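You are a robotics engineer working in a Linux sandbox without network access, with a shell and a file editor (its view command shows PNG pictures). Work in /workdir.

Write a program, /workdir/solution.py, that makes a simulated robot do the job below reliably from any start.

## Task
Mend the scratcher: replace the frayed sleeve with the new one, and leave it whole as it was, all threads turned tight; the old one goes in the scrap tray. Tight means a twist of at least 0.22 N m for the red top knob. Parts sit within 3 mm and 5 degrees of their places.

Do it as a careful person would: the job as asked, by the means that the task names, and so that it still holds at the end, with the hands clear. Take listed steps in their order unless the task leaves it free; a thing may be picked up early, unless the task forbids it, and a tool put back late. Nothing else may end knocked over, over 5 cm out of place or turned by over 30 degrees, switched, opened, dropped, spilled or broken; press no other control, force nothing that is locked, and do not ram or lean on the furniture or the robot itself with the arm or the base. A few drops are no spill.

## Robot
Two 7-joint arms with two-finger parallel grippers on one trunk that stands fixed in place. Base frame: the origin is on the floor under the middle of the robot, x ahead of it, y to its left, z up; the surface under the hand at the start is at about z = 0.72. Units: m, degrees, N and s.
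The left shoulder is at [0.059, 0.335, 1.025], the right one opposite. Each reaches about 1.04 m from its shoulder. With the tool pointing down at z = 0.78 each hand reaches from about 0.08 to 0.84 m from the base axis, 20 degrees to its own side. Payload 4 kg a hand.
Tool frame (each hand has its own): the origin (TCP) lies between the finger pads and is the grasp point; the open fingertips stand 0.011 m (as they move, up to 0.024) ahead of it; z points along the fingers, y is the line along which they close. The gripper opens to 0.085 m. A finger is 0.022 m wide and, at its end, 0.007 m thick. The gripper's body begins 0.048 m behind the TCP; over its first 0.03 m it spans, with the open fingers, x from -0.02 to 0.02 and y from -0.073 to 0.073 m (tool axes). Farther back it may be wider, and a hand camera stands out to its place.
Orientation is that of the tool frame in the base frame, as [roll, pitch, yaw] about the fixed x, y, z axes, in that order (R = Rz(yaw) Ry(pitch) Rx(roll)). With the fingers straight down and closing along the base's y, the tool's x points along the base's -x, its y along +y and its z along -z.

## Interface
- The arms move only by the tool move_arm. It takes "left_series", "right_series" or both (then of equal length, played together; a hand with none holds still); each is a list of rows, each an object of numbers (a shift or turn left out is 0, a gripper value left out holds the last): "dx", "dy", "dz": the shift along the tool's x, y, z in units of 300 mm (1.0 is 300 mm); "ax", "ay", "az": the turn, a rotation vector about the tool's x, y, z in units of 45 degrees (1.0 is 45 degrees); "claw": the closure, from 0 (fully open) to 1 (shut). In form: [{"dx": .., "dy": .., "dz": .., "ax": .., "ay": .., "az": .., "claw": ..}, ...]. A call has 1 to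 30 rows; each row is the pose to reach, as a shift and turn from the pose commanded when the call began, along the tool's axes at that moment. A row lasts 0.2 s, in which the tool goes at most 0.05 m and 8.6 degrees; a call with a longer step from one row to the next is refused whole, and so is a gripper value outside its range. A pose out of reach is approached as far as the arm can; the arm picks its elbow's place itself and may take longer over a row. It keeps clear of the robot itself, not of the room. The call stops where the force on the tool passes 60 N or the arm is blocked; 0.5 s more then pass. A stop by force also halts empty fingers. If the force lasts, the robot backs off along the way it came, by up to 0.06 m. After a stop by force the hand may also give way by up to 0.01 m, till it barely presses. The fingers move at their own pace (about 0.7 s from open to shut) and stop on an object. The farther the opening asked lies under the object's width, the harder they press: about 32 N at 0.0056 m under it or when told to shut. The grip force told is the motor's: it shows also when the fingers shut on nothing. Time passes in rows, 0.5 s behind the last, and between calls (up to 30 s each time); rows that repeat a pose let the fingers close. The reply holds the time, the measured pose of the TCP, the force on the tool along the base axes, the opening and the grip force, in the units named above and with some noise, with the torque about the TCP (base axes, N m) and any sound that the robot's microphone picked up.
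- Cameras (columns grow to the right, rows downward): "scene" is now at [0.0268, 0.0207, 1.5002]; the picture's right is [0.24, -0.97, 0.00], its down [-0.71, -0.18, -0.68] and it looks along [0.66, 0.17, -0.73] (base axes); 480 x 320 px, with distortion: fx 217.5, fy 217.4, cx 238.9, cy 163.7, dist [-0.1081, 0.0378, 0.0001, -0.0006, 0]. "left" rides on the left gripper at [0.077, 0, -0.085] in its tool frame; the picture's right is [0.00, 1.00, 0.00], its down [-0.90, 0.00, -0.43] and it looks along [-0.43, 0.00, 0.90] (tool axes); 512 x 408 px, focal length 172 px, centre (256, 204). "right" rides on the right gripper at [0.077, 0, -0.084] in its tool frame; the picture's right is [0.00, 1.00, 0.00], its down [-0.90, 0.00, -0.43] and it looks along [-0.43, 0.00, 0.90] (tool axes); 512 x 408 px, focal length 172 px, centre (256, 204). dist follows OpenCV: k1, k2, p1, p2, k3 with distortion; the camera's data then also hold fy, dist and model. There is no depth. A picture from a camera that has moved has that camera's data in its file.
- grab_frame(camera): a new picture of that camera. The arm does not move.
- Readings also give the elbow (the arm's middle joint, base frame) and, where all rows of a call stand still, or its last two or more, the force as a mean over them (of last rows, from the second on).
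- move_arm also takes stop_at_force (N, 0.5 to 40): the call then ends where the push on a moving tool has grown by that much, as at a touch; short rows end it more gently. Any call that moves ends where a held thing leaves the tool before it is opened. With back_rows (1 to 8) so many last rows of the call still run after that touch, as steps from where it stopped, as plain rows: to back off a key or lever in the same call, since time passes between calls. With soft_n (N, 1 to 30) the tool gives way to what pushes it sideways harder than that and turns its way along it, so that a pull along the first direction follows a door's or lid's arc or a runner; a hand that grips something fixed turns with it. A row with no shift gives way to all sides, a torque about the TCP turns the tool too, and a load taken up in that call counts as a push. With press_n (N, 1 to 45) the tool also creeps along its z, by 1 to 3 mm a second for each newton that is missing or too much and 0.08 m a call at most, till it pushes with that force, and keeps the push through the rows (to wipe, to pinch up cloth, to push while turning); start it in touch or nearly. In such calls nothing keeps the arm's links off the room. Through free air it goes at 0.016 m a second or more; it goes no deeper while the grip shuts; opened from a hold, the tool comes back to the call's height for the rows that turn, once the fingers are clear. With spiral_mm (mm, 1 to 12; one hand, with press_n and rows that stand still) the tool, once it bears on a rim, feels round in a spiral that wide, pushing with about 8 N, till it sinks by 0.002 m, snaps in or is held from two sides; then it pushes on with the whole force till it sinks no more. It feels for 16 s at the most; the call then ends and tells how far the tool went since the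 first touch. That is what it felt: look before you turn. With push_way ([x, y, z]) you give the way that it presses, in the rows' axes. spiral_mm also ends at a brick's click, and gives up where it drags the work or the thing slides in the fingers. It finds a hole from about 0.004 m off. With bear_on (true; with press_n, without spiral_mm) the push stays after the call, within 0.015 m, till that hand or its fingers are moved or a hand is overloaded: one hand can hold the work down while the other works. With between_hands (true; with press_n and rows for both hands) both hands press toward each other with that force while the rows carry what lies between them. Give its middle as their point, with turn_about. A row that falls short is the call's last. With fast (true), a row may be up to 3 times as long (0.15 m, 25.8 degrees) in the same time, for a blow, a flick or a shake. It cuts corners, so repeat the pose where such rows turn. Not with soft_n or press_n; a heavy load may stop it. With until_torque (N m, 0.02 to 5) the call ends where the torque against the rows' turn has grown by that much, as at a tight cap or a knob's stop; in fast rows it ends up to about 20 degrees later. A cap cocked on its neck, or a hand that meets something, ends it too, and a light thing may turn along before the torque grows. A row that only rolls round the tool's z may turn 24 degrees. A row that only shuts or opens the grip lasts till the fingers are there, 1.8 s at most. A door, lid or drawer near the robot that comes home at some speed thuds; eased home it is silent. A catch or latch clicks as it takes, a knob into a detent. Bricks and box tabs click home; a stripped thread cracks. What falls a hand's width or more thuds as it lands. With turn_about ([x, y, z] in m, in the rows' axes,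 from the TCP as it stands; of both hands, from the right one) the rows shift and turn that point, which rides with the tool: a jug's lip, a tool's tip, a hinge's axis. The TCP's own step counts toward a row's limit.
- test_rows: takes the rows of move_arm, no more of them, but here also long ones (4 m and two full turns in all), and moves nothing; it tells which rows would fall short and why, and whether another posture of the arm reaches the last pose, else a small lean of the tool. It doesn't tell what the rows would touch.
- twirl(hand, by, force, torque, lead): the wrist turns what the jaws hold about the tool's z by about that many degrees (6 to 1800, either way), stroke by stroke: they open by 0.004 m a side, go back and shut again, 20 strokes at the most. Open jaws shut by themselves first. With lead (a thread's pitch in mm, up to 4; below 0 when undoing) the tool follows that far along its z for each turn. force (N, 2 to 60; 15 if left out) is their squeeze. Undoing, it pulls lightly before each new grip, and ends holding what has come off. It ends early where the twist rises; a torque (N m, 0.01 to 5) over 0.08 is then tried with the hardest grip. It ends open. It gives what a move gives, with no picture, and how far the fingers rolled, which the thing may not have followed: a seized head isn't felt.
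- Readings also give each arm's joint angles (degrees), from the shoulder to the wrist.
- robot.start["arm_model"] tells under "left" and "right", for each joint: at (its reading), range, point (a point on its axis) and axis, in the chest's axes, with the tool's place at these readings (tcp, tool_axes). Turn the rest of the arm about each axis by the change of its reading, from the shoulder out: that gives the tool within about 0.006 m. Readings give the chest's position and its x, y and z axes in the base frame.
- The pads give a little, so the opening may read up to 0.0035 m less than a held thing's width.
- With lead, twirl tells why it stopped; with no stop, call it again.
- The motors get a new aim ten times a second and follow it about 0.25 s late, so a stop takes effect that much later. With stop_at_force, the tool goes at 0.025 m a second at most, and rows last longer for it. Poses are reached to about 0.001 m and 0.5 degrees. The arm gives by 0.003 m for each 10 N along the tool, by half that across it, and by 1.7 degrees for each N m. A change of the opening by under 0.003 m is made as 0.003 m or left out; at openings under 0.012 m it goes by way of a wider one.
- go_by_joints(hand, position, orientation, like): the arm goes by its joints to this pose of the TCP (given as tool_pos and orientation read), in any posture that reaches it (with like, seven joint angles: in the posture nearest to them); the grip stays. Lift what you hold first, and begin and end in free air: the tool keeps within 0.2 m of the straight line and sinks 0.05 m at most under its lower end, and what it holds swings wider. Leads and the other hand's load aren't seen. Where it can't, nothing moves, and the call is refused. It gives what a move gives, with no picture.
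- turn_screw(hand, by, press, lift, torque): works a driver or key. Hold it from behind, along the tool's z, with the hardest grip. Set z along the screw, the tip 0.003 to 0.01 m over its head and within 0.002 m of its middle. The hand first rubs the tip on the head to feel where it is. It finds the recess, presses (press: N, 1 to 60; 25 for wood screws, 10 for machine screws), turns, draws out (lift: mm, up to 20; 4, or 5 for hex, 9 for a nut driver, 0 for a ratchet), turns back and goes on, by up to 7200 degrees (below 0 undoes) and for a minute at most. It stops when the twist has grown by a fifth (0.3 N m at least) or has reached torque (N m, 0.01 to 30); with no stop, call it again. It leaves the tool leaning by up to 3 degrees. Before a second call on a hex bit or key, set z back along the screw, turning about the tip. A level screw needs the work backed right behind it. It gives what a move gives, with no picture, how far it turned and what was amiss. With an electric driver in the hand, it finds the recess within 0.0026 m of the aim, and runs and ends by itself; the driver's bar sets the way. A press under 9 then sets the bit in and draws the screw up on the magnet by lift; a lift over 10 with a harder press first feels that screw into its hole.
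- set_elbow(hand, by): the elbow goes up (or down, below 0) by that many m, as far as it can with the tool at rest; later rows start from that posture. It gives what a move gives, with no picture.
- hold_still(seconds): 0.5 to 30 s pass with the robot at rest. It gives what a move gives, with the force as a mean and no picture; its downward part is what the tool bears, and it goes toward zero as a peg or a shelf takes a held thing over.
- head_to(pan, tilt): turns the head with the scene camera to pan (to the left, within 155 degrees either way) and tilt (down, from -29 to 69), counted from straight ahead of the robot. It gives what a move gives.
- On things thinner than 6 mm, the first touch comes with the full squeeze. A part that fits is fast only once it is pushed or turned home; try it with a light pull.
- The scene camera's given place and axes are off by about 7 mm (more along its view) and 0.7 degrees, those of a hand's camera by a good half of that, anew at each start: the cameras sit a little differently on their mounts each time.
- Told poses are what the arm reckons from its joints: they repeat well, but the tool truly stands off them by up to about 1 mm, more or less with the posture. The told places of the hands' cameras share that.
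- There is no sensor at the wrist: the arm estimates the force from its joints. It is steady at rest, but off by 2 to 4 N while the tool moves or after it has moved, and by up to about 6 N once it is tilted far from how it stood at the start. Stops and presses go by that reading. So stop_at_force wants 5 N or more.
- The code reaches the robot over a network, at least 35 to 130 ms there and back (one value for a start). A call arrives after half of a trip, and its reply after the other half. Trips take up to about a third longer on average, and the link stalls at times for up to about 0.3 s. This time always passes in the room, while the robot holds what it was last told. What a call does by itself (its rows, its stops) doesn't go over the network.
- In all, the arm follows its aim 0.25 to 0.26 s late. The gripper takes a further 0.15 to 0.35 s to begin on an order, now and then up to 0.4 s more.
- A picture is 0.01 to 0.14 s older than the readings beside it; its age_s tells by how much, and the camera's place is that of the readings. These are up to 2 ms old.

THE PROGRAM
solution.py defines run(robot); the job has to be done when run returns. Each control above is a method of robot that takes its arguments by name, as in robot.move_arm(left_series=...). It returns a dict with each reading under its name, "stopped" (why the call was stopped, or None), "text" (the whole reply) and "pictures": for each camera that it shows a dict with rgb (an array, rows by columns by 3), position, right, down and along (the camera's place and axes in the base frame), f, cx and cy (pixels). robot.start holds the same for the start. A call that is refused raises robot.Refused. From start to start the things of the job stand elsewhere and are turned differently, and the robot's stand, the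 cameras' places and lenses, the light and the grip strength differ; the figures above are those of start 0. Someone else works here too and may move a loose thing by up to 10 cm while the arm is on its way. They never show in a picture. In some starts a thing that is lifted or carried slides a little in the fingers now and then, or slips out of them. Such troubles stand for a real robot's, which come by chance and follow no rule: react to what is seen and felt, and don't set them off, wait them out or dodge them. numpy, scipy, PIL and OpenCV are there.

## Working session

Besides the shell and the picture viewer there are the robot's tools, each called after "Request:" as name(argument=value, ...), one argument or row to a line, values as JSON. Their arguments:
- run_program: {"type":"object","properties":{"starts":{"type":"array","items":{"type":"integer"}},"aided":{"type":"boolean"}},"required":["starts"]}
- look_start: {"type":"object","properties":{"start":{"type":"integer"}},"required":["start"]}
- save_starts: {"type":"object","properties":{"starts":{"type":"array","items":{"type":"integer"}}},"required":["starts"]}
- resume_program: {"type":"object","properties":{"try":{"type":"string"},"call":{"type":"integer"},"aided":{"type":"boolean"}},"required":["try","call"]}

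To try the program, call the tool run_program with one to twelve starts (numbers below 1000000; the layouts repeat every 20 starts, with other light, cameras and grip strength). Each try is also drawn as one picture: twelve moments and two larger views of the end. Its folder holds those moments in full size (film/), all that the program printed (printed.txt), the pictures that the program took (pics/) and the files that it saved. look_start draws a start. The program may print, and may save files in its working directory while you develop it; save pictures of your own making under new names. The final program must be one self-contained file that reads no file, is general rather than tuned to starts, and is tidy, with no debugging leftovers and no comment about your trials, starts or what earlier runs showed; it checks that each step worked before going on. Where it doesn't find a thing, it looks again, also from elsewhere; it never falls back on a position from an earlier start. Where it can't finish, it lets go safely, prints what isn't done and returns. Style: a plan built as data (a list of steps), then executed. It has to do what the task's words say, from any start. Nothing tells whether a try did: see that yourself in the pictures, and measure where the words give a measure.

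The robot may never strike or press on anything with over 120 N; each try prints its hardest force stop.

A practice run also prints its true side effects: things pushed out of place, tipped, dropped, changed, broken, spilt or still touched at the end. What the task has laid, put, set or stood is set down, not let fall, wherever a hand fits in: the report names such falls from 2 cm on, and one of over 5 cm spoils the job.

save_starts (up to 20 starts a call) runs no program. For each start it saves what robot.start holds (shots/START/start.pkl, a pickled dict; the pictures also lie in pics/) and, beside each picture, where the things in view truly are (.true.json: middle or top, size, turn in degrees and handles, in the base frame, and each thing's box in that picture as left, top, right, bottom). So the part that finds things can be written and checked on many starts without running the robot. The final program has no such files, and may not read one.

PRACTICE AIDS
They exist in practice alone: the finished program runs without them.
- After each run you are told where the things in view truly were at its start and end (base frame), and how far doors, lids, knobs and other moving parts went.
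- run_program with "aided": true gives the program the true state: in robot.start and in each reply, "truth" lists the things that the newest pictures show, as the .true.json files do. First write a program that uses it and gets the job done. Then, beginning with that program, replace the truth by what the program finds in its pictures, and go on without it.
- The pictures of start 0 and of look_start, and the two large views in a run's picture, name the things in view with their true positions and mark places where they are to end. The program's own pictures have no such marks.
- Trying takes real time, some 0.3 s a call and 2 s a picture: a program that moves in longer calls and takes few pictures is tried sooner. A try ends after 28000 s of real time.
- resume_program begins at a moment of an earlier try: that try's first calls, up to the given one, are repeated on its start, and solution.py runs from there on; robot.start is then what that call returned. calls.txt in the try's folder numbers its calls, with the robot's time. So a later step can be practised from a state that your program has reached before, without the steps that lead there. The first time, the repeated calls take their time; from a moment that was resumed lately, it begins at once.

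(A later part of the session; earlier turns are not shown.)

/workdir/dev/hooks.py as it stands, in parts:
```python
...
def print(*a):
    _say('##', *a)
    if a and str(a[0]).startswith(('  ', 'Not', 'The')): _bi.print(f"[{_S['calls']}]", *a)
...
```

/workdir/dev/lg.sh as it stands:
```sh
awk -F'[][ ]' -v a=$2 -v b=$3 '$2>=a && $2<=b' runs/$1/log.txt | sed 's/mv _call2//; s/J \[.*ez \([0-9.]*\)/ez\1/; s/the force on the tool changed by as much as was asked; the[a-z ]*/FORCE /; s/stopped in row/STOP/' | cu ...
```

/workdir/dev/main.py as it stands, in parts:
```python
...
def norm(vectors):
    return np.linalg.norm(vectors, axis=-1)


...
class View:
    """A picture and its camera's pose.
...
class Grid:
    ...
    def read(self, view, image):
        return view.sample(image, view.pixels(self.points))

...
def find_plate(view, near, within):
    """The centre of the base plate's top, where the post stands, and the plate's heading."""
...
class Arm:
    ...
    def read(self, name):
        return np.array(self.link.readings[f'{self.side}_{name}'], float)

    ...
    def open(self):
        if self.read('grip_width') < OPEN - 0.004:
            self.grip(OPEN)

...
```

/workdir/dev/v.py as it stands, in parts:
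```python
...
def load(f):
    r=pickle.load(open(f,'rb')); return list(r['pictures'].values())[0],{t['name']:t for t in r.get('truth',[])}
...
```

View /workdir/runs/038_start132/film.png

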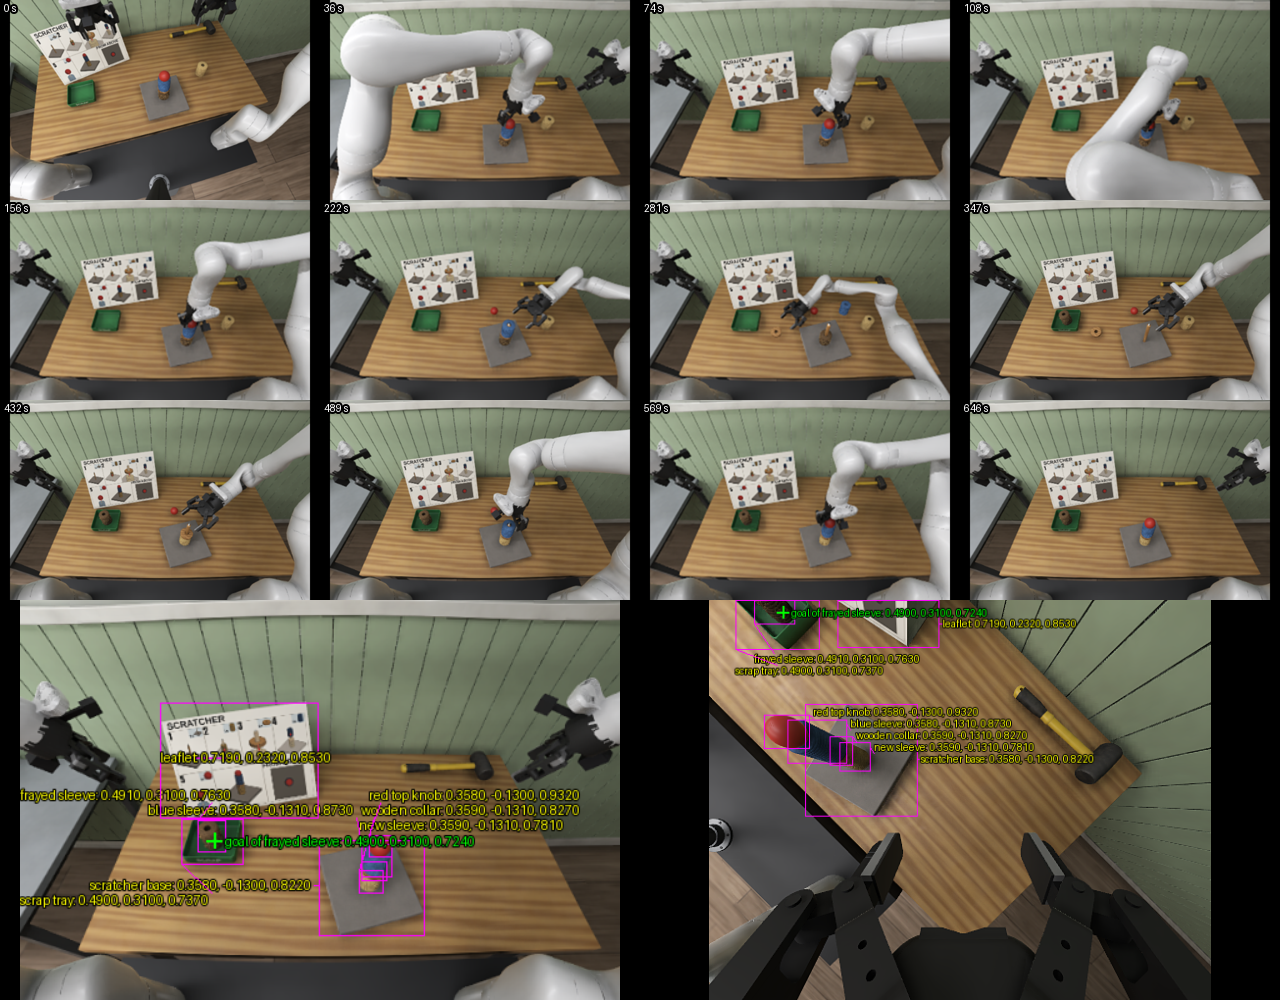

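```bash
cd /workdir; sh dev/lg.sh 038_start132 47 92 200
```

```text
[47 94s]  see find_standing new sleeve [ 0.4567 -0.3809  0.7589] 0.77 lean 0/None h 0
[47 94s]  see find_lying new sleeve NONE
[47 94s] ## unscrew the knob
[48 100s]  mv travel r 19 [0.3556, -0.1291, 0.9761] F [1.2, 0.2, 1.0] Tz 0.05 w 0.0853 0.2 ez1.44  
[49 100s]  see find_ball red knob [ 0.355  -0.1297  0.9266] 1.00 lean 0/None h 0
[50 102s]  mv reach_round r 5 [0.3556, -0.1301, 0.9343] F [0.4, 0.7, -0.3] Tz 0.29 w 0.0853 0.1 ez1.43  
[51 102s]  see find_ball red knob [ 0.3551 -0.1296  0.9268] 1.00 lean 0/None h 0
[52 104s]  mv grip r 1 [0.3555, -0.1302, 0.9344] F [0.2, 0.8, -0.3] Tz 0.29 w 0.0645 0.1 ez1.43  
[53 108s]  mv revolve r 11 [0.3557, -0.1297, 0.9344] F [0.2, -0.1, -0.3] Tz 0.12 w 0.0645 0.1 ez1.26  
[54 110s]  mv grip r 1 [0.3545, -0.1289, 0.9344] F [-0.4, 2.2, -0.5] Tz 0.01 w 0.0473 24.1 ez1.26  
[55 114s]  mv revolve r 14 [0.3556, -0.1325, 0.9352] F [-3.8, -6.0, -2.3] Tz 0.17 w 0.0468 23.2 ez1.27  
[56 116s]  mv grip r 1 [0.3559, -0.1327, 0.9353] F [0.8, 0.6, -0.7] Tz 0.09 w 0.0645 0.1 ez1.27  
[57 121s]  mv revolve r 14 [0.355, -0.1295, 0.9357] F [0.8, -0.5, 0.3] Tz 0.12 w 0.0645 0.1 ez1.29  
[58 123s]  mv grip r 1 [0.357, -0.1317, 0.9361] F [2.8, -3.8, 2.4] Tz 0.04 w 0.0476 24.4 ez1.29  
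[59 128s]  mv revolve r 14 [0.3561, -0.133, 0.9366] F [1.4, -5.2, -0.1] Tz 0.26 w 0.0476 23.9 ez1.25  
[60 130s]  mv grip r 1 [0.3562, -0.1333, 0.9366] F [0.9, 0.4, -0.3] Tz 0.24 w 0.0645 0.1 ez1.25  
[61 134s]  mv revolve r 14 [0.3556, -0.1297, 0.9367] F [0.4, -0.1, -0.4] Tz 0.17 w 0.0645 0.1 ez1.3  
[62 135s]  mv pinch r 1 [0.3539, -0.1285, 0.9366] F [0.2, 0.5, -0.5] Tz 0.16 w 0.0645 0.1 ez1.3  
[63 137s]  mv grip r 1 [0.3573, -0.1303, 0.9378] F [5.0, -3.6, 1.2] Tz 0.19 w 0.0473 24.0 ez1.3  
[64 142s]  mv revolve r 14 [0.356, -0.1255, 0.9376] F [2.7, 5.5, -2.3] Tz 0.04 w 0.046 21.6 ez1.26  
[65 144s]  mv grip r 1 [0.3559, -0.1247, 0.937] F [-0.3, -1.1, -0.2] Tz 0.14 w 0.064 0.0 ez1.26  
[66 149s]  mv revolve r 14 [0.3547, -0.1275, 0.9381] F [0.1, 0.7, -0.2] Tz 0.03 w 0.064 0.0 ez1.28  
[67 150s]  mv pinch r 1 [0.3536, -0.1321, 0.9381] F [-0.3, 0.0, -0.4] Tz 0.14 w 0.064 0.1 ez1.28  
[68 151s]  mv grip r 1 [0.3499, -0.1293, 0.9386] F [-7.3, 5.0, 1.5] Tz 0.19 w 0.0476 24.2 ez1.28  
[69 156s]  mv revolve r 14 [0.352, -0.137, 0.9394] F [-5.1, -8.1, 2.1] Tz -0.02 w 0.0473 24.4 ez1.3  
[70 158s]  mv grip r 1 [0.3521, -0.1385, 0.9389] F [0.1, 0.9, -1.2] Tz 0.11 w 0.064 0.0 ez1.29  
[71 163s]  mv revolve r 14 [0.3538, -0.1311, 0.9397] F [-0.4, -0.6, -1.0] Tz 0.08 w 0.064 0.0 ez1.32  
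[72 164s]  mv pinch r 1 [0.3553, -0.1307, 0.9391] F [-0.3, -0.8, 0.6] Tz 0.08 w 0.064 0.1 ez1.32  
[73 166s]  mv grip r 1 [0.3591, -0.1332, 0.9411] F [6.0, -5.7, 2.4] Tz 0.05 w 0.0476 24.6 ez1.32  
[74 171s]  mv revolve r 14 [0.3587, -0.1326, 0.9401] F [7.3, -4.9, 0.9] Tz 0.06 w 0.046 21.6 ez1.28  
[75 173s]  mv grip r 1 [0.3593, -0.1324, 0.9395] F [0.1, 0.0, 0.2] Tz 0.22 w 0.064 0.1 ez1.28  
[76 178s]  mv revolve r 14 [0.3552, -0.1306, 0.9402] F [0.7, -0.1, -0.1] Tz 0.03 w 0.064 0.1 ez1.32  
[77 178s]  mv pinch r 1 [0.355, -0.1293, 0.9404] F [-0.3, 0.6, -0.3] Tz 0.14 w 0.064 0.1 ez1.32  
[78 180s]  mv grip r 1 [0.3589, -0.1322, 0.9422] F [5.5, -4.1, 2.4] Tz 0.12 w 0.0476 23.8 ez1.32  
[79 185s]  mv revolve r 14 [0.358, -0.1323, 0.9426] F [7.3, -6.9, 3.2] Tz 0.19 w 0.0476 24.3 ez1.28  
[80 187s]  mv grip r 1 [0.3578, -0.1321, 0.9425] F [0.8, 0.4, 0.6] Tz 0.22 w 0.0645 0.1 ez1.28  
[81 192s]  mv revolve r 14 [0.3553, -0.1295, 0.9412] F [0.2, 0.0, -0.3] Tz 0.13 w 0.0645 0.0 ez1.3  
[82 194s]  mv grip r 1 [0.3586, -0.1312, 0.9428] F [7.1, -3.6, 0.6] Tz 0.12 w 0.0476 24.3 ez1.3  
[83 199s]  mv revolve r 14 [0.3567, -0.1304, 0.9436] F [0.9, -1.5, 3.7] Tz 0.19 w 0.0463 21.7 ez1.31  
[84 200s]  mv grip r 1 [0.3568, -0.1304, 0.9435] F [1.2, -1.9, 3.8] Tz 0.22 w 0.0463 21.9 ez1.31  
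[85 201s]  mv pull_off r 6 [0.3554, -0.1291, 0.9586] F [0.1, 0.0, -0.8] Tz -0.02 w 0.0463 22.0 ez1.31  
[85 201s]  spot red knob right [ 0.56 -0.09  0.74] 0.0s
[86 207s]  mv carry r 24 [0.5571, -0.0895, 0.7893] F [-0.3, -0.1, -0.7] Tz 0.21 w 0.0463 21.8 ez1.25  
[87 207s]  see find_ball red knob [ 0.5569 -0.0924  0.7815] 0.97 lean 0/None h 0
[87 207s]  see load red knob True change (-0.3 -3.1 2.5) err [ 0.5572 -0.0912  0.7829] lean 0.1 true None
[88 208s]  mv carry r 1 [0.5581, -0.0868, 0.7881] F [0.4, -0.9, -0.7] Tz 0.16 w 0.0463 21.2 ez1.25  
[89 211s]  mv lower r 15 [0.5581, -0.0864, 0.7439] F [0.3, 1.1, -0.8] Tz 0.23 w 0.0463 21.5 ez1.23 STOP 11 (right hand): FORCE 
[90 212s]  mv grip r 1 [0.5582, -0.0865, 0.744] F [0.2, 1.0, -0.5] Tz 0.25 w 0.0853 0.1 ez1.23  
[91 214s]  mv let_go r 3 [0.5581, -0.0874, 0.7863] F [0.3, -0.2, -0.6] Tz 0.09 w 0.0853 0.2 ez1.25  
[92 214s]  see find_ball red knob [ 0.5576 -0.0895  0.7351] 1.00 lean 0/None h 0
[92 214s] ## take off the blue sleeve
```

```bash
cd /workdir; ls runs/038_start132 | grep -v pkl; cat > dev/ev_turn.py <<'E'
import sys, glob, pickle, re
sys.path.insert(0,'dev')
from main import *
for d in sorted(glob.glob('runs/03[678]_start*'))+sorted(glob.glob('runs/028_start*')):
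    hs=[]
    for f in sorted(glob.glob(d+'/p0*.pkl')):
        p=pickle.load(open(f,'rb'))
        if 'scene' in p['pictures'] and p['post'] is not None:
            r=find_plate(View(p['pictures']['scene'],np.zeros(7)),p['post'],0.06)
            if r: hs.append((int(f[-8:-4]),r[0][:2],r[1]))
    h0=hs[0]
    log=open(d+'/log.txt').read()
    F=[np.hypot(*map(float,m)) for m in re.findall(r'mv (?:revolve|grip) . \d+ \[[^\]]*\] F \[([-\d.]+), ([-\d.]+),',log)]
    print(d[5:], ' '.join(f"{c}:{(h-h0[2]+45)%90-45:.0f}/{norm(x-h0[1])*1e3:.0f}" for c,x,h in hs[1::2]), '| F>5:',sum(f>5 for f in F), f'max {max(F):.0f}', np.round(h0[1],2))
E
python3 dev/ev_turn.py
```

```text
calls.txt
film
film.png
log.txt
pics
printed.txt
solution.py
036_start101 34:0/0 122:0/10 146:0/10 165:0/10 190:0/0 214:-0/1 246:0/0 | F>5: 2 max 6 [ 0.62 -0.15]
036_start103 39:-0/0 123:-0/0 146:-0/0 171:-0/0 196:-0/0 220:-0/0 252:-0/0 | F>5: 2 max 6 [ 0.55 -0.09]
036_start107 39:-0/0 125:0/1 146:0/10 165:0/1 190:0/1 215:0/1 247:0/1 | F>5: 8 max 7 [0.48 0.06]
036_start111 38:0/0 122:0/8 143:0/8 162:0/8 187:0/8 211:0/8 245:0/8 277:0/6 | F>5: 0 max 4 [ 0.59 -0.01]
036_start112 39:-0/0 126:1/3 145:0/6 167:0/6 186:1/3 211:1/4 235:1/6 267:1/6 | F>5: 6 max 7 [ 0.36 -0.12]
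036_start113 40:0/0 125:1/1 144:0/1 166:1/1 185:1/6 210:1/1 224:1/1 256:1/6 | F>5: 3 max 6 [ 0.4  -0.06]
036_start114 39:1/2 127:2/2 148:2/2 167:2/1 193:1/2 217:1/2 250:1/2 | F>5: 2 max 7 [0.52 0.08]
036_start115 33:-0/1 117:0/4 141:0/2 160:0/1 185:0/2 209:-0/1 241:0/0 | F>5: 1 max 6 [ 0.53 -0.2 ]
036_start116 39:-0/0 122:0/1 145:0/1 164:0/1 186:0/1 211:0/7 235:0/1 269:0/1 | F>5: 4 max 7 [ 0.46 -0.08]
036_start117 39:-0/0 121:-0/0 144:-0/1 163:-0/1 188:-0/1 212:-0/1 244:-0/2 | F>5: 1 max 5 [ 0.47 -0.06]
036_start118 33:0/0 117:0/1 139:0/1 158:0/1 183:0/1 207:0/1 239:0/1 | F>5: 0 max 5 [ 0.6 -0.1]
036_start119 28:-0/0 147:0/1 170:0/1 189:0/1 214:0/11 238:0/0 271:0/0 | F>5: 32 max 9 [ 0.69 -0.09]
037_start120 33:-0/0 117:1/2 132:4/2 153:4/3 172:2/3 198:1/3 222:1/1 254:1/1 | F>5: 4 max 6 [0.63 0.11]
037_start121 34:0/0 122:1/1 144:1/1 163:1/1 194:0/1 218:0/1 250:0/1 | F>5: 5 max 6 [ 0.59 -0.17]
037_start122 38:0/0 124:0/0 147:0/0 169:0/0 194:0/0 223:0/0 255:0/0 | F>5: 1 max 5 [ 0.61 -0.02]
037_start123 34:-0/0 119:-0/0 142:-0/0 161:-0/1 186:0/0 210:-0/0 242:0/0 | F>5: 3 max 6 [ 0.58 -0.12]
037_start124 39:0/0 121:0/0 144:0/0 163:0/0 188:0/0 212:0/0 244:0/0 | F>5: 0 max 4 [ 0.55 -0.08]
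037_start125 33:-0/0 120:-0/1 142:-0/1 161:-0/1 186:-0/1 210:-0/0 242:-0/0 | F>5: 1 max 6 [ 0.65 -0.07]
037_start126 39:-0/0 126:-0/0 150:0/0 168:-0/0 194:0/0 218:-0/0 250:-0/0 | F>5: 5 max 6 [ 0.55 -0.1 ]
037_start127 39:-0/0 125:0/1 146:0/1 165:0/0 194:0/1 219:0/0 251:0/1 | F>5: 12 max 8 [0.5  0.06]
037_start128 39:-0/0 124:-0/0 147:-0/0 166:-0/0 191:-0/0 215:-0/0 247:-0/0 | F>5: 1 max 5 [ 0.49 -0.04]
037_start129 33:0/0 118:0/1 139:0/2 158:0/1 184:1/1 208:0/1 240:1/1 | F>5: 2 max 5 [0.6  0.13]
037_start130 33:-0/0 120:1/1 141:0/1 161:0/1 187:0/1 211:1/4 243:-0/1 | F>5: 1 max 7 [0.62 0.13]
037_start131 38:-0/0 122:0/0 145:-0/1 164:0/1 189:0/1 213:-0/0 245:-0/0 | F>5: 0 max 5 [ 0.57 -0.  ]
038_start132 39:0/0 127:13/4 150:13/4 169:13/4 194:13/4 218:13/4 250:13/5 | F>5: 11 max 10 [ 0.35 -0.13]
038_start133 40:0/1 123:0/1 142:0/1 164:0/0 182:-0/1 217:0/4 242:0/1 266:0/4 298:0/3 428:0/4 469:0/4 | F>5: 1 max 6 [ 0.42 -0.06]
038_start134 39:-0/0 99:-0/0 151:-0/0 165:-0/0 190:-0/0 215:-0/0 247:-0/0 | F>5: 4 max 6 [0.53 0.09]
038_start135 33:0/0 115:0/1 139:0/1 158:0/1 183:0/1 207:0/1 239:0/1 | F>5: 0 max 4 [ 0.54 -0.21]
038_start136 39:0/1 122:0/1 145:0/1 164:0/1 189:0/1 213:0/1 245:-0/1 | F>5: 3 max 9 [ 0.46 -0.06]
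038_start137 39:0/0 133:1/3 156:1/3 175:1/3 200:1/3 224:1/3 256:1/3 | F>5: 2 max 6 [ 0.47 -0.05]
038_start138 34:0/1 118:0/1 139:0/0 158:-0/1 177:0/1 202:0/1 226:0/0 258:-0/1 | F>5: 2 max 5 [ 0.6  -0.09]
038_start139 28:-0/0 151:1/1 174:1/1 193:1/1 218:1/7 240:1/1 264:1/2 296:1/2 | F>5: 20 max 8 [ 0.69 -0.06]
038_start140 33:-0/0 128:0/0 149:0/0 168:0/1 194:0/1 218:-0/1 250:0/1 | F>5: 6 max 7 [0.65 0.11]
038_start141 34:2/3 118:-0/1 141:0/1 160:-0/1 185:3/5 209:-0/1 242:-0/0 | F>5: 2 max 7 [ 0.57 -0.14]
038_start142 38:-0/0 124:1/11 147:4/6 167:1/11 178:0/10 202:0/10 234:1/2 | F>5: 0 max 5 [ 0.6  -0.02]
038_start143 39:0/0 124:0/9 147:0/9 166:-0/9 191:0/0 215:-0/9 247:-0/0 | F>5: 0 max 4 [ 0.57 -0.1 ]
028_start100 33:-0/0 134:0/0 161:0/0 209:0/0 | F>5: 10 max 7 [0.66 0.09]
028_start101 34:0/0 135:0/10 161:0/10 191:0/10 221:0/10 251:0/10 281:0/10 311:0/10 339:0/10 367:0/10 397:0/10 425:0/10 | F>5: 0 max 5 [ 0.62 -0.15]
028_start102 38:0/0 139:0/9 165:0/0 222:0/0 258:0/0 | F>5: 3 max 6 [ 0.59 -0.03]
028_start103 39:0/0 148:-0/0 169:-0/0 188:-0/0 230:0/0 284:-0/0 | F>5: 0 max 4 [ 0.55 -0.09]
028_start104 39:-0/0 141:0/0 167:0/0 214:0/0 | F>5: 1 max 6 [ 0.53 -0.09]
028_start105 33:-0/0 135:-0/2 161:-0/0 208:-0/0 | F>5: 2 max 5 [ 0.63 -0.07]
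028_start106 39:-0/0 148:-1/1 173:-0/1 221:-0/1 231:-0/1 | F>5: 3 max 7 [ 0.54 -0.11]
028_start107 39:-0/0 149:21/34 267:22/33 293:19/37 340:22/33 | F>5: 10 max 10 [0.48 0.06]
028_start108 39:-0/0 140:-0/0 166:-0/1 214:-0/1 | F>5: 2 max 6 [ 0.49 -0.05]
028_start109 33:-0/0 135:-0/1 162:-0/0 210:0/1 | F>5: 6 max 6 [0.61 0.15]
028_start110 33:-2/3 134:0/10 161:3/6 209:1/8 | F>5: 17 max 8 [0.62 0.13]
028_start111 38:0/0 142:2/4 184:2/4 210:2/4 257:1/4 | F>5: 0 max 4 [ 0.58 -0.01]
```

```bash
cd /workdir; sh dev/lg.sh 028_start107 40 150 170 | grep -v "see find" | head -120
```

```text
[40 84s]  mv travel r 6 [0.5966, -0.4277, 0.9945] F [1.1, 0.7, 2.0] Tz 0.08 w 0.0851 0.0 ez1.4  
[42 88s]  mv travel r 11 [0.678, -0.2876, 0.8605] F [-0.9, -0.9, 2.4] Tz 0.04 w 0.0851 0.0 ez1.33  
[43 88s] ## unscrew the knob
[44 92s]  mv travel r 12 [0.4498, -0.4199, 1.0807] F [-0.2, 0.2, 1.7] Tz 0.1 w 0.0851 0.1 ez1.44  
[45 95s]  mv travel l 13 [0.4825, 0.0445, 0.9764] F [-0.1, 1.1, 1.0] Tz 0.12 w 0.0851 0.0 ez1.39  
[47 97s]  mv reach_round l 5 [0.4816, 0.0433, 0.9346] F [-0.2, -0.1, 0.2] Tz 0.13 w 0.0851 0.1 ez1.38  
[49 99s]  mv grip l 1 [0.4816, 0.0433, 0.9347] F [-0.2, -0.2, 0.1] Tz 0.15 w 0.0642 0.0 ez1.38  
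[50 102s]  mv revolve l 5 [0.4813, 0.0432, 0.9347] F [1.2, 0.2, -3.1] Tz 0.1 w 0.0642 0.0 ez1.27  
[51 104s]  mv grip l 1 [0.482, 0.0441, 0.9353] F [2.0, 3.3, 0.0] Tz 0.14 w 0.0471 27.8 ez1.27  
[52 109s]  mv revolve l 14 [0.482, 0.0441, 0.9364] F [-0.7, 6.1, 0.8] Tz 0.04 w 0.0471 26.4 ez1.27  
[53 111s]  mv grip l 1 [0.482, 0.0441, 0.9365] F [-0.4, 1.6, 0.0] Tz 0.08 w 0.0638 0.0 ez1.27  
[54 116s]  mv revolve l 14 [0.4816, 0.0425, 0.9356] F [-0.6, 0.3, -0.9] Tz 0.06 w 0.0638 0.1 ez1.25  
[55 118s]  mv grip l 1 [0.4818, 0.0442, 0.9359] F [-0.1, 3.0, -0.5] Tz 0.0 w 0.0464 27.2 ez1.25  
[56 123s]  mv revolve l 14 [0.4816, 0.0443, 0.9373] F [-2.0, 5.9, 0.0] Tz 0.09 w 0.0464 27.1 ez1.26  
[57 126s]  mv grip l 1 [0.4823, 0.045, 0.9372] F [-0.4, 0.4, -0.2] Tz 0.14 w 0.0638 0.0 ez1.26  
[58 131s]  mv revolve l 14 [0.4818, 0.0425, 0.9368] F [-0.3, 2.3, 1.1] Tz 0.16 w 0.0638 0.0 ez1.25  
[59 133s]  mv grip l 1 [0.4823, 0.044, 0.9375] F [-0.6, 4.6, 1.9] Tz 0.19 w 0.0475 27.5 ez1.25  
[60 138s]  mv revolve l 14 [0.4821, 0.0436, 0.9385] F [-1.6, 2.5, -0.7] Tz 0.14 w 0.0475 27.8 ez1.26  
[61 139s]  mv grip l 1 [0.4821, 0.0431, 0.9378] F [0.4, 1.1, 0.1] Tz 0.17 w 0.0642 0.0 ez1.26  
[62 144s]  mv revolve l 14 [0.4829, 0.0436, 0.9382] F [0.8, 1.4, -1.6] Tz 0.09 w 0.0642 0.0 ez1.27  
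[63 145s]  mv pinch l 1 [0.4814, 0.042, 0.9377] F [1.2, 1.4, -1.0] Tz 0.1 w 0.0642 0.1 ez1.27  
[64 147s]  mv grip l 1 [0.4821, 0.0439, 0.938] F [2.7, 2.6, -0.8] Tz 0.1 w 0.0471 27.2 ez1.27  
[65 152s]  mv revolve l 14 [0.4818, 0.0439, 0.9391] F [-2.2, 5.6, -1.1] Tz 0.03 w 0.0471 27.3 ez1.28  
[66 154s]  mv grip l 1 [0.4818, 0.0439, 0.9392] F [-1.3, 1.4, -1.2] Tz 0.02 w 0.0638 0.1 ez1.28  
[67 159s]  mv revolve l 14 [0.4816, 0.0429, 0.9395] F [0.7, -1.4, -0.8] Tz -0.04 w 0.0638 0.1 ez1.25  
[68 161s]  mv grip l 1 [0.482, 0.0439, 0.9394] F [-0.1, 1.0, -0.3] Tz -0.02 w 0.0464 26.9 ez1.25  
[69 166s]  mv revolve l 14 [0.4815, 0.0438, 0.9405] F [0.5, 5.8, -0.7] Tz 0.12 w 0.046 27.5 ez1.27  
[70 167s]  mv grip l 1 [0.4819, 0.0427, 0.9404] F [0.3, 2.0, -0.8] Tz 0.18 w 0.0638 0.1 ez1.27  
[71 172s]  mv revolve l 14 [0.4817, 0.0422, 0.9408] F [-1.2, 1.1, -0.4] Tz 0.08 w 0.0638 0.1 ez1.25  
[72 174s]  mv grip l 1 [0.482, 0.0438, 0.9404] F [-1.1, 4.7, 0.6] Tz 0.12 w 0.0475 27.1 ez1.25  
[73 179s]  mv revolve l 14 [0.4816, 0.0439, 0.9417] F [-2.5, 3.0, -0.6] Tz 0.23 w 0.0475 27.3 ez1.28  
[74 180s]  mv grip l 1 [0.4811, 0.042, 0.9412] F [0.3, -0.7, -0.2] Tz 0.21 w 0.0638 0.0 ez1.27  
[75 185s]  mv revolve l 14 [0.4813, 0.0431, 0.9416] F [-0.1, -0.1, 1.0] Tz 0.19 w 0.0638 0.0 ez1.25  
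[76 187s]  mv grip l 1 [0.482, 0.0438, 0.9415] F [-0.9, 2.5, 1.4] Tz 0.21 w 0.0475 27.4 ez1.25  
[77 192s]  mv revolve l 14 [0.482, 0.0433, 0.9435] F [-2.4, 4.8, -0.3] Tz 0.11 w 0.0475 27.8 ez1.28  
[78 194s]  mv grip l 1 [0.482, 0.0433, 0.9436] F [-0.3, 1.4, -0.4] Tz 0.13 w 0.0642 0.1 ez1.28  
[79 199s]  mv revolve l 12 [0.4817, 0.0431, 0.9425] F [-0.5, 1.6, -0.7] Tz 0.13 w 0.0642 0.0 ez1.26  
[80 201s]  mv grip l 1 [0.4809, 0.0433, 0.9423] F [-1.0, 4.0, 0.1] Tz 0.12 w 0.0475 27.6 ez1.26  
[81 205s]  mv revolve l 12 [0.4825, 0.042, 0.9449] F [-1.0, 4.5, 0.5] Tz 0.14 w 0.0475 27.0 ez1.29  
[82 207s]  mv grip l 1 [0.4815, 0.0418, 0.943] F [-0.8, 0.2, -0.2] Tz 0.07 w 0.0642 0.0 ez1.29  
[83 210s]  mv revolve l 9 [0.4822, 0.0427, 0.9427] F [0.0, 0.5, -1.9] Tz 0.12 w 0.0642 0.1 ez1.26  
[84 212s]  mv grip l 1 [0.4813, 0.0426, 0.9429] F [-0.3, 0.5, -1.5] Tz 0.08 w 0.0471 27.2 ez1.26  
[85 213s]  mv unscrew l 6 [0.4813, 0.0427, 0.9428] F [-0.2, 0.5, -0.6] Tz 0.11 w 0.0471 26.8 ez1.27 STOP 3 (left hand): FORCE 
[86 214s]  mv unscrew l 1 [0.4813, 0.0427, 0.9428] F [-0.2, 0.6, -0.5] Tz 0.12 w 0.0471 27.1 ez1.27  
[87 215s]  mv grip l 1 [0.4813, 0.0427, 0.9428] F [-0.2, 0.8, -0.6] Tz 0.13 w 0.0638 0.1 ez1.27  
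[88 218s]  mv revolve l 5 [0.482, 0.0422, 0.9428] F [1.2, 0.2, -0.1] Tz 0.16 w 0.0638 0.1 ez1.19  
[89 220s]  mv grip l 1 [0.4826, 0.0437, 0.9432] F [3.1, 1.5, 0.3] Tz 0.06 w 0.0467 27.3 ez1.19  
[90 226s]  mv revolve l 14 [0.4798, 0.0411, 0.945] F [-1.4, 0.2, -0.4] Tz 0.02 w 0.0395 0.2 ez1.28 STOP 14 (left hand): the held thing left the tool; the commanded pose i
[90 226s] ##   the hand cannot turn the knob
[91 227s]  mv grip l 1 [0.4802, 0.0416, 0.9445] F [0.5, -0.2, -0.2] Tz 0.07 w 0.0851 0.2 ez1.28  
[92 229s]  mv recover l 3 [0.4808, 0.0423, 0.9733] F [1.0, -0.2, -1.0] Tz 0.07 w 0.0851 0.1 ez1.29  
[93 229s]  see plate head [0.442  0.0237 0.742 ] 
[94 234s]  mv travel l 22 [0.4534, 0.0203, 1.02] F [-0.8, 0.5, -1.2] Tz 0.17 w 0.0851 0.0 ez1.38  
[95 237s]  mv travel l 9 [0.4431, 0.0122, 0.9849] F [0.7, -0.7, 0.9] Tz 0.17 w 0.0851 0.2 ez1.39  
[96 237s]  see plate hand [0.4928 0.0184 0.742 ] 
[97 238s]  mv travel l 4 [0.4929, 0.0169, 0.9844] F [1.0, 1.3, 0.0] Tz 0.02 w 0.0851 0.1 ez1.37  
[99 241s]  mv reach_round l 5 [0.4924, 0.0168, 0.9413] F [0.8, 1.3, 1.9] Tz 0.15 w 0.0851 0.0 ez1.36  
[101 242s]  mv grip l 1 [0.4924, 0.0168, 0.9414] F [0.8, 1.3, 1.9] Tz 0.14 w 0.0642 0.0 ez1.36  
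[102 244s]  mv revolve l 5 [0.4929, 0.0176, 0.9412] F [0.5, 0.5, -0.5] Tz 0.11 w 0.0642 0.1 ez1.32  
[103 246s]  mv grip l 1 [0.4929, 0.0181, 0.9415] F [0.7, 2.7, 0.0] Tz 0.11 w 0.0471 27.6 ez1.32  
[104 253s]  mv revolve l 14 [0.4939, 0.0164, 0.9429] F [2.7, 0.0, -0.5] Tz -0.31 w 0.0471 26.8 ez1.27  
[105 254s]  mv grip l 1 [0.4933, 0.0173, 0.9418] F [-0.1, 1.4, -1.6] Tz 0.04 w 0.0638 0.1 ez1.27  
[106 259s]  mv revolve l 14 [0.4933, 0.0174, 0.9418] F [-0.1, -0.4, -0.3] Tz 0.11 w 0.0638 0.0 ez1.27  
[107 260s]  mv pinch l 1 [0.4925, 0.0167, 0.9429] F [-0.4, -0.4, -0.6] Tz 0.14 w 0.0638 0.0 ez1.27  
[108 262s]  mv grip l 1 [0.493, 0.0179, 0.9434] F [2.2, 1.5, -0.1] Tz 0.14 w 0.0475 27.4 ez1.27  
[109 267s]  mv revolve l 14 [0.4934, 0.0159, 0.9438] F [2.7, -0.2, 1.4] Tz -0.31 w 0.0471 24.7 ez1.26  
[110 269s]  mv grip l 1 [0.4923, 0.017, 0.9429] F [0.3, 0.7, -0.5] Tz 0.21 w 0.0638 0.0 ez1.26  
[111 270s]  mv revolve l 2 [0.4923, 0.0166, 0.9432] F [0.3, 0.5, -1.6] Tz 0.05 w 0.0638 0.0 ez1.34  
[112 272s]  mv grip l 1 [0.4918, 0.0161, 0.9431] F [-2.5, 0.8, -0.8] Tz 0.07 w 0.0471 27.2 ez1.34  
[113 274s]  mv revolve l 2 [0.4929, 0.0163, 0.944] F [0.7, 0.5, 2.1] Tz -0.38 w 0.0471 27.4 ez1.26  
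[114 275s]  mv grip l 1 [0.492, 0.0165, 0.9429] F [-1.4, 0.7, 1.1] Tz 0.05 w 0.0638 0.0 ez1.26  
[115 278s]  mv revolve l 9 [0.4924, 0.0168, 0.9429] F [0.0, 0.8, -0.5] Tz 0.15 w 0.0638 0.1 ez1.26  
[116 280s]  mv grip l 1 [0.4919, 0.0166, 0.943] F [0.8, 0.6, -0.9] Tz -0.08 w 0.0467 27.3 ez1.27  
[117 282s]  mv unscrew l 6 [0.4919, 0.0167, 0.9429] F [0.7, -0.5, 0.9] Tz 0.31 w 0.0467 27.4 ez1.27 STOP 3 (left hand): FORCE 
[118 282s]  mv unscrew l 1 [0.492, 0.0167, 0.9429] F [-1.6, 0.1, 0.9] Tz 0.33 w 0.0467 27.1 ez1.27  
[119 284s]  mv grip l 1 [0.4929, 0.0167, 0.943] F [0.6, -0.5, 0.6] Tz 0.25 w 0.065 0.0 ez1.27  
[120 286s]  mv revolve l 5 [0.4926, 0.016, 0.9438] F [0.8, 0.9, 0.7] Tz 0.14 w 0.065 0.0 ez1.2  
[121 288s]  mv grip l 1 [0.4932, 0.0176, 0.9438] F [0.4, 3.6, 2.6] Tz 0.13 w 0.0475 27.1 ez1.2  
[122 294s]  mv revolve l 14 [0.4921, 0.0152, 0.944] F [-2.7, -0.2, 1.3] Tz -0.38 w 0.0467 26.5 ez1.26  
[123 295s]  mv grip l 1 [0.4927, 0.0167, 0.943] F [0.2, -1.3, -1.1] Tz 0.14 w 0.0642 0.1 ez1.26  
[124 299s]  mv revolve l 10 [0.4931, 0.0167, 0.9434] F [-0.1, 0.3, -0.9] Tz 0.06 w 0.0642 0.0 ez1.24  
[125 300s]  mv grip l 1 [0.4908, 0.0167, 0.9434] F [-4.2, 0.4, -1.0] Tz 0.03 w 0.0467 27.4 ez1.24  
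[126 304s]  mv revolve l 10 [0.4908, 0.0128, 0.9453] F [-4.5, -0.5, -0.7] Tz -0.36 w 0.0464 17.6 ez1.25  
[127 306s]  mv grip l 1 [0.4907, 0.0126, 0.9455] F [-0.2, 0.9, -0.8] Tz 0.01 w 0.0638 0.0 ez1.25  
[128 309s]  mv revolve l 9 [0.4927, 0.0164, 0.9432] F [-1.4, 1.2, -1.1] Tz 0.06 w 0.0638 0.0 ez1.28  
[129 312s]  mv grip l 1 [0.4917, 0.0161, 0.9437] F [-3.2, 1.8, -0.8] Tz 0.09 w 0.046 26.9 ez1.28  
[130 313s]  mv unscrew l 6 [0.492, 0.0163, 0.9439] F [-0.8, 0.6, 0.2] Tz 0.1 w 0.046 27.5 ez1.28 STOP 3 (left hand): FORCE 
[131 314s]  mv unscrew l 1 [0.4921, 0.0161, 0.9437] F [-2.9, 1.5, 1.7] Tz 0.11 w 0.046 26.9 ez1.28  
[132 315s]  mv grip l 1 [0.4933, 0.0163, 0.9433] F [-0.8, 0.6, 0.1] Tz 0.1 w 0.0638 0.1 ez1.28  
[133 318s]  mv revolve l 5 [0.4933, 0.0171, 0.9429] F [-1.6, 0.9, -0.3] Tz 0.1 w 0.0638 0.0 ez1.21  
[134 319s]  mv grip l 1 [0.4913, 0.0118, 0.9448] F [-3.1, -6.2, 2.4] Tz 0.15 w 0.0475 27.4 ez1.21  
[135 324s]  mv revolve l 14 [0.4916, 0.0123, 0.9452] F [-2.4, -5.8, 2.3] Tz 0.17 w 0.0475 27.8 ez1.26  
[136 326s]  mv grip l 1 [0.4917, 0.0122, 0.9453] F [0.2, -0.5, -0.8] Tz 0.18 w 0.0642 0.1 ez1.26  
[137 330s]  mv revolve l 10 [0.4936, 0.0166, 0.9435] F [-1.5, 0.9, -0.3] Tz 0.09 w 0.0642 0.0 ez1.25  
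[138 330s]  mv pinch l 1 [0.4924, 0.0174, 0.9427] F [-1.4, 0.7, 0.3] Tz 0.11 w 0.0642 0.3 ez1.25  
[139 332s]  mv grip l 1 [0.4924, 0.0174, 0.9429] F [-1.4, 0.7, 0.4] Tz 0.11 w 0.046 27.5 ez1.25  
[140 336s]  mv revolve l 10 [0.4945, 0.0119, 0.9461] F [4.4, -8.7, 0.5] Tz 0.17 w 0.046 27.1 ez1.25  
[141 338s]  mv grip l 1 [0.4955, 0.0118, 0.9477] F [0.3, -1.1, -0.9] Tz 0.17 w 0.0638 0.0 ez1.25  heard: thud 
[142 341s]  mv revolve l 9 [0.493, 0.0171, 0.9423] F [1.6, 0.0, -0.5] Tz 0.07 w 0.0638 0.0 ez1.28  
[143 342s]  mv grip l 1 [0.4927, 0.0168, 0.9422] F [1.6, -0.2, -0.5] Tz 0.07 w 0.0391 0.2 ez1.28  
[143 342s] ##   the fingers missed the red knob
[144 344s]  mv grip l 1 [0.4927, 0.0168, 0.9422] F [1.6, -0.1, -0.5] Tz 0.09 w 0.0851 0.0 ez1.28  
[145 346s]  mv recover l 4 [0.4923, 0.017, 0.9746] F [1.3, 0.2, -0.2] Tz 0.02 w 0.0851 0.0 ez1.29  
[146 346s]  see plate head [0.4926 0.0239 0.742 ] 
[147 347s]  mv travel l 1 [0.4918, 0.0168, 0.9853] F [0.4, 0.2, -0.6] Tz 0.15 w 0.0851 0.1 ez1.3  
[148 347s]  see plate hand [0.4948 0.0134 0.742 ] 
[148 347s] ##   the red knob is not where it was
[149 347s]  see plate head [0.4927 0.0244 0.742 ] 
[150 348s]  mv travel l 1 [0.493, 0.0168, 0.9744] F [-1.3, -1.0, 0.0] Tz 0.13 w 0.0851 0.0 ez1.29  
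```

```bash
cd /workdir; cat > solution.py <<'E'
def run(robot):
    r = robot.grab_frame(camera='scene')
    for t in r['truth']:
        if t['name'] in ('scratcher base', 'red top knob'):
            print(t)
E
```

```text
(no output)
```

Request:
resume_program(
  try="038_start132",
  call=56,
  aided=true,
)

```text
start 132: the program ran to its end; ended at 117 s after 1 calls; force stops 0; side effects: none; picture: runs/039_start132/film.png
truly, at the start (base frame, m): scratcher base middle [0.355, -0.129, 0.822], turned -88.0 degrees; new sleeve middle [0.457, -0.381, 0.759], turned 128.0 degrees; wooden collar middle [0.355, -0.129, 0.827], turned -88.0 degrees; blue sleeve middle [0.355, -0.129, 0.873], turned -88.0 degrees; red top knob middle [0.355, -0.129, 0.932], turned -88.0 degrees; frayed sleeve middle [0.355, -0.129, 0.781], turned -88.0 degrees; claw scrap top [0.49, 0.31, 0.724], turned -90.0 degrees; leaflet middle [0.719, 0.232, 0.853], turned -78.0 degrees
truly, at the end (base frame, m): scratcher base middle [0.357, -0.132, 0.822], turned -86.0 degrees; new sleeve middle [0.457, -0.381, 0.759], turned 128.0 degrees; wooden collar middle [0.357, -0.132, 0.827], turned -86.0 degrees; blue sleeve middle [0.357, -0.132, 0.873], turned -86.0 degrees; red top knob middle [0.357, -0.132, 0.933], turned -122.0 degrees; frayed sleeve middle [0.357, -0.132, 0.781], turned -86.0 degrees; claw scrap top [0.49, 0.31, 0.724], turned -90.0 degrees; scrap tray middle [0.49, 0.31, 0.737], turned -90.0 degrees; leaflet middle [0.719, 0.232, 0.853], turned -78.0 degrees
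{'name': 'scratcher base', 'centre': [0.357, -0.132, 0.822], 'size': [0.22, 0.22, 0.204], 'yaw': -86.0, 'tilt': 0, 'foot_top_z': [0.72, 0.924]}
{'name': 'red top knob', 'centre': [0.357, -0.132, 0.933], 'size': [0.048, 0.048, 0.039], 'yaw': -122.0, 'tilt': 0, 'foot_top_z': [0.913, 0.952]}
```

Request:
resume_program(
  try="038_start132",
  call=65,
  aided=true,
)

```text
start 132: the program ran to its end; ended at 144 s after 1 calls; force stops 0; side effects: none; picture: runs/040_start132/film.png
truly, at the start (base frame, m): scratcher base middle [0.355, -0.129, 0.822], turned -88.0 degrees; new sleeve middle [0.457, -0.381, 0.759], turned 128.0 degrees; wooden collar middle [0.355, -0.129, 0.827], turned -88.0 degrees; blue sleeve middle [0.355, -0.129, 0.873], turned -88.0 degrees; red top knob middle [0.355, -0.129, 0.932], turned -88.0 degrees; frayed sleeve middle [0.355, -0.129, 0.781], turned -88.0 degrees; claw scrap top [0.49, 0.31, 0.724], turned -90.0 degrees; leaflet middle [0.719, 0.232, 0.853], turned -78.0 degrees
truly, at the end (base frame, m): scratcher base middle [0.352, -0.125, 0.822], turned -83.0 degrees; new sleeve middle [0.457, -0.381, 0.759], turned 128.0 degrees; wooden collar middle [0.352, -0.125, 0.827], turned -83.0 degrees; blue sleeve middle [0.352, -0.125, 0.873], turned -83.0 degrees; red top knob middle [0.352, -0.125, 0.935], turned 150.0 degrees; frayed sleeve middle [0.352, -0.125, 0.781], turned -83.0 degrees; claw scrap top [0.49, 0.31, 0.724], turned -90.0 degrees; scrap tray middle [0.49, 0.31, 0.737], turned -90.0 degrees; leaflet middle [0.719, 0.232, 0.853], turned -78.0 degrees
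{'name': 'scratcher base', 'centre': [0.352, -0.125, 0.822], 'size': [0.22, 0.22, 0.204], 'yaw': -83.0, 'tilt': 0, 'foot_top_z': [0.72, 0.924]}
{'name': 'red top knob', 'centre': [0.352, -0.125, 0.935], 'size': [0.048, 0.048, 0.039], 'yaw': 150.0, 'tilt': 0, 'foot_top_z': [0.915, 0.955]}
```

Request:
resume_program(
  try="038_start132",
  call=75,
  aided=true,
)

```text
start 132: the program ran to its end; ended at 173 s after 1 calls; force stops 0; side effects: none; picture: runs/041_start132/film.png
truly, at the start (base frame, m): scratcher base middle [0.355, -0.129, 0.822], turned -88.0 degrees; new sleeve middle [0.457, -0.381, 0.759], turned 128.0 degrees; wooden collar middle [0.355, -0.129, 0.827], turned -88.0 degrees; blue sleeve middle [0.355, -0.129, 0.873], turned -88.0 degrees; red top knob middle [0.355, -0.129, 0.932], turned -88.0 degrees; frayed sleeve middle [0.355, -0.129, 0.781], turned -88.0 degrees; claw scrap top [0.49, 0.31, 0.724], turned -90.0 degrees; leaflet middle [0.719, 0.232, 0.853], turned -78.0 degrees
truly, at the end (base frame, m): scratcher base middle [0.359, -0.132, 0.822], turned -76.0 degrees; new sleeve middle [0.457, -0.381, 0.759], turned 128.0 degrees; wooden collar middle [0.359, -0.132, 0.827], turned -76.0 degrees; blue sleeve middle [0.359, -0.132, 0.873], turned -76.0 degrees; red top knob middle [0.359, -0.132, 0.937], turned 59.0 degrees; frayed sleeve middle [0.359, -0.132, 0.781], turned -76.0 degrees; claw scrap top [0.49, 0.31, 0.724], turned -90.0 degrees; scrap tray middle [0.49, 0.31, 0.737], turned -90.0 degrees; leaflet middle [0.719, 0.232, 0.853], turned -78.0 degrees
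{'name': 'scratcher base', 'centre': [0.359, -0.132, 0.822], 'size': [0.22, 0.22, 0.204], 'yaw': -76.0, 'tilt': 0, 'foot_top_z': [0.72, 0.924]}
{'name': 'red top knob', 'centre': [0.359, -0.132, 0.937], 'size': [0.048, 0.048, 0.039], 'yaw': 59.0, 'tilt': 0, 'foot_top_z': [0.917, 0.957]}
```

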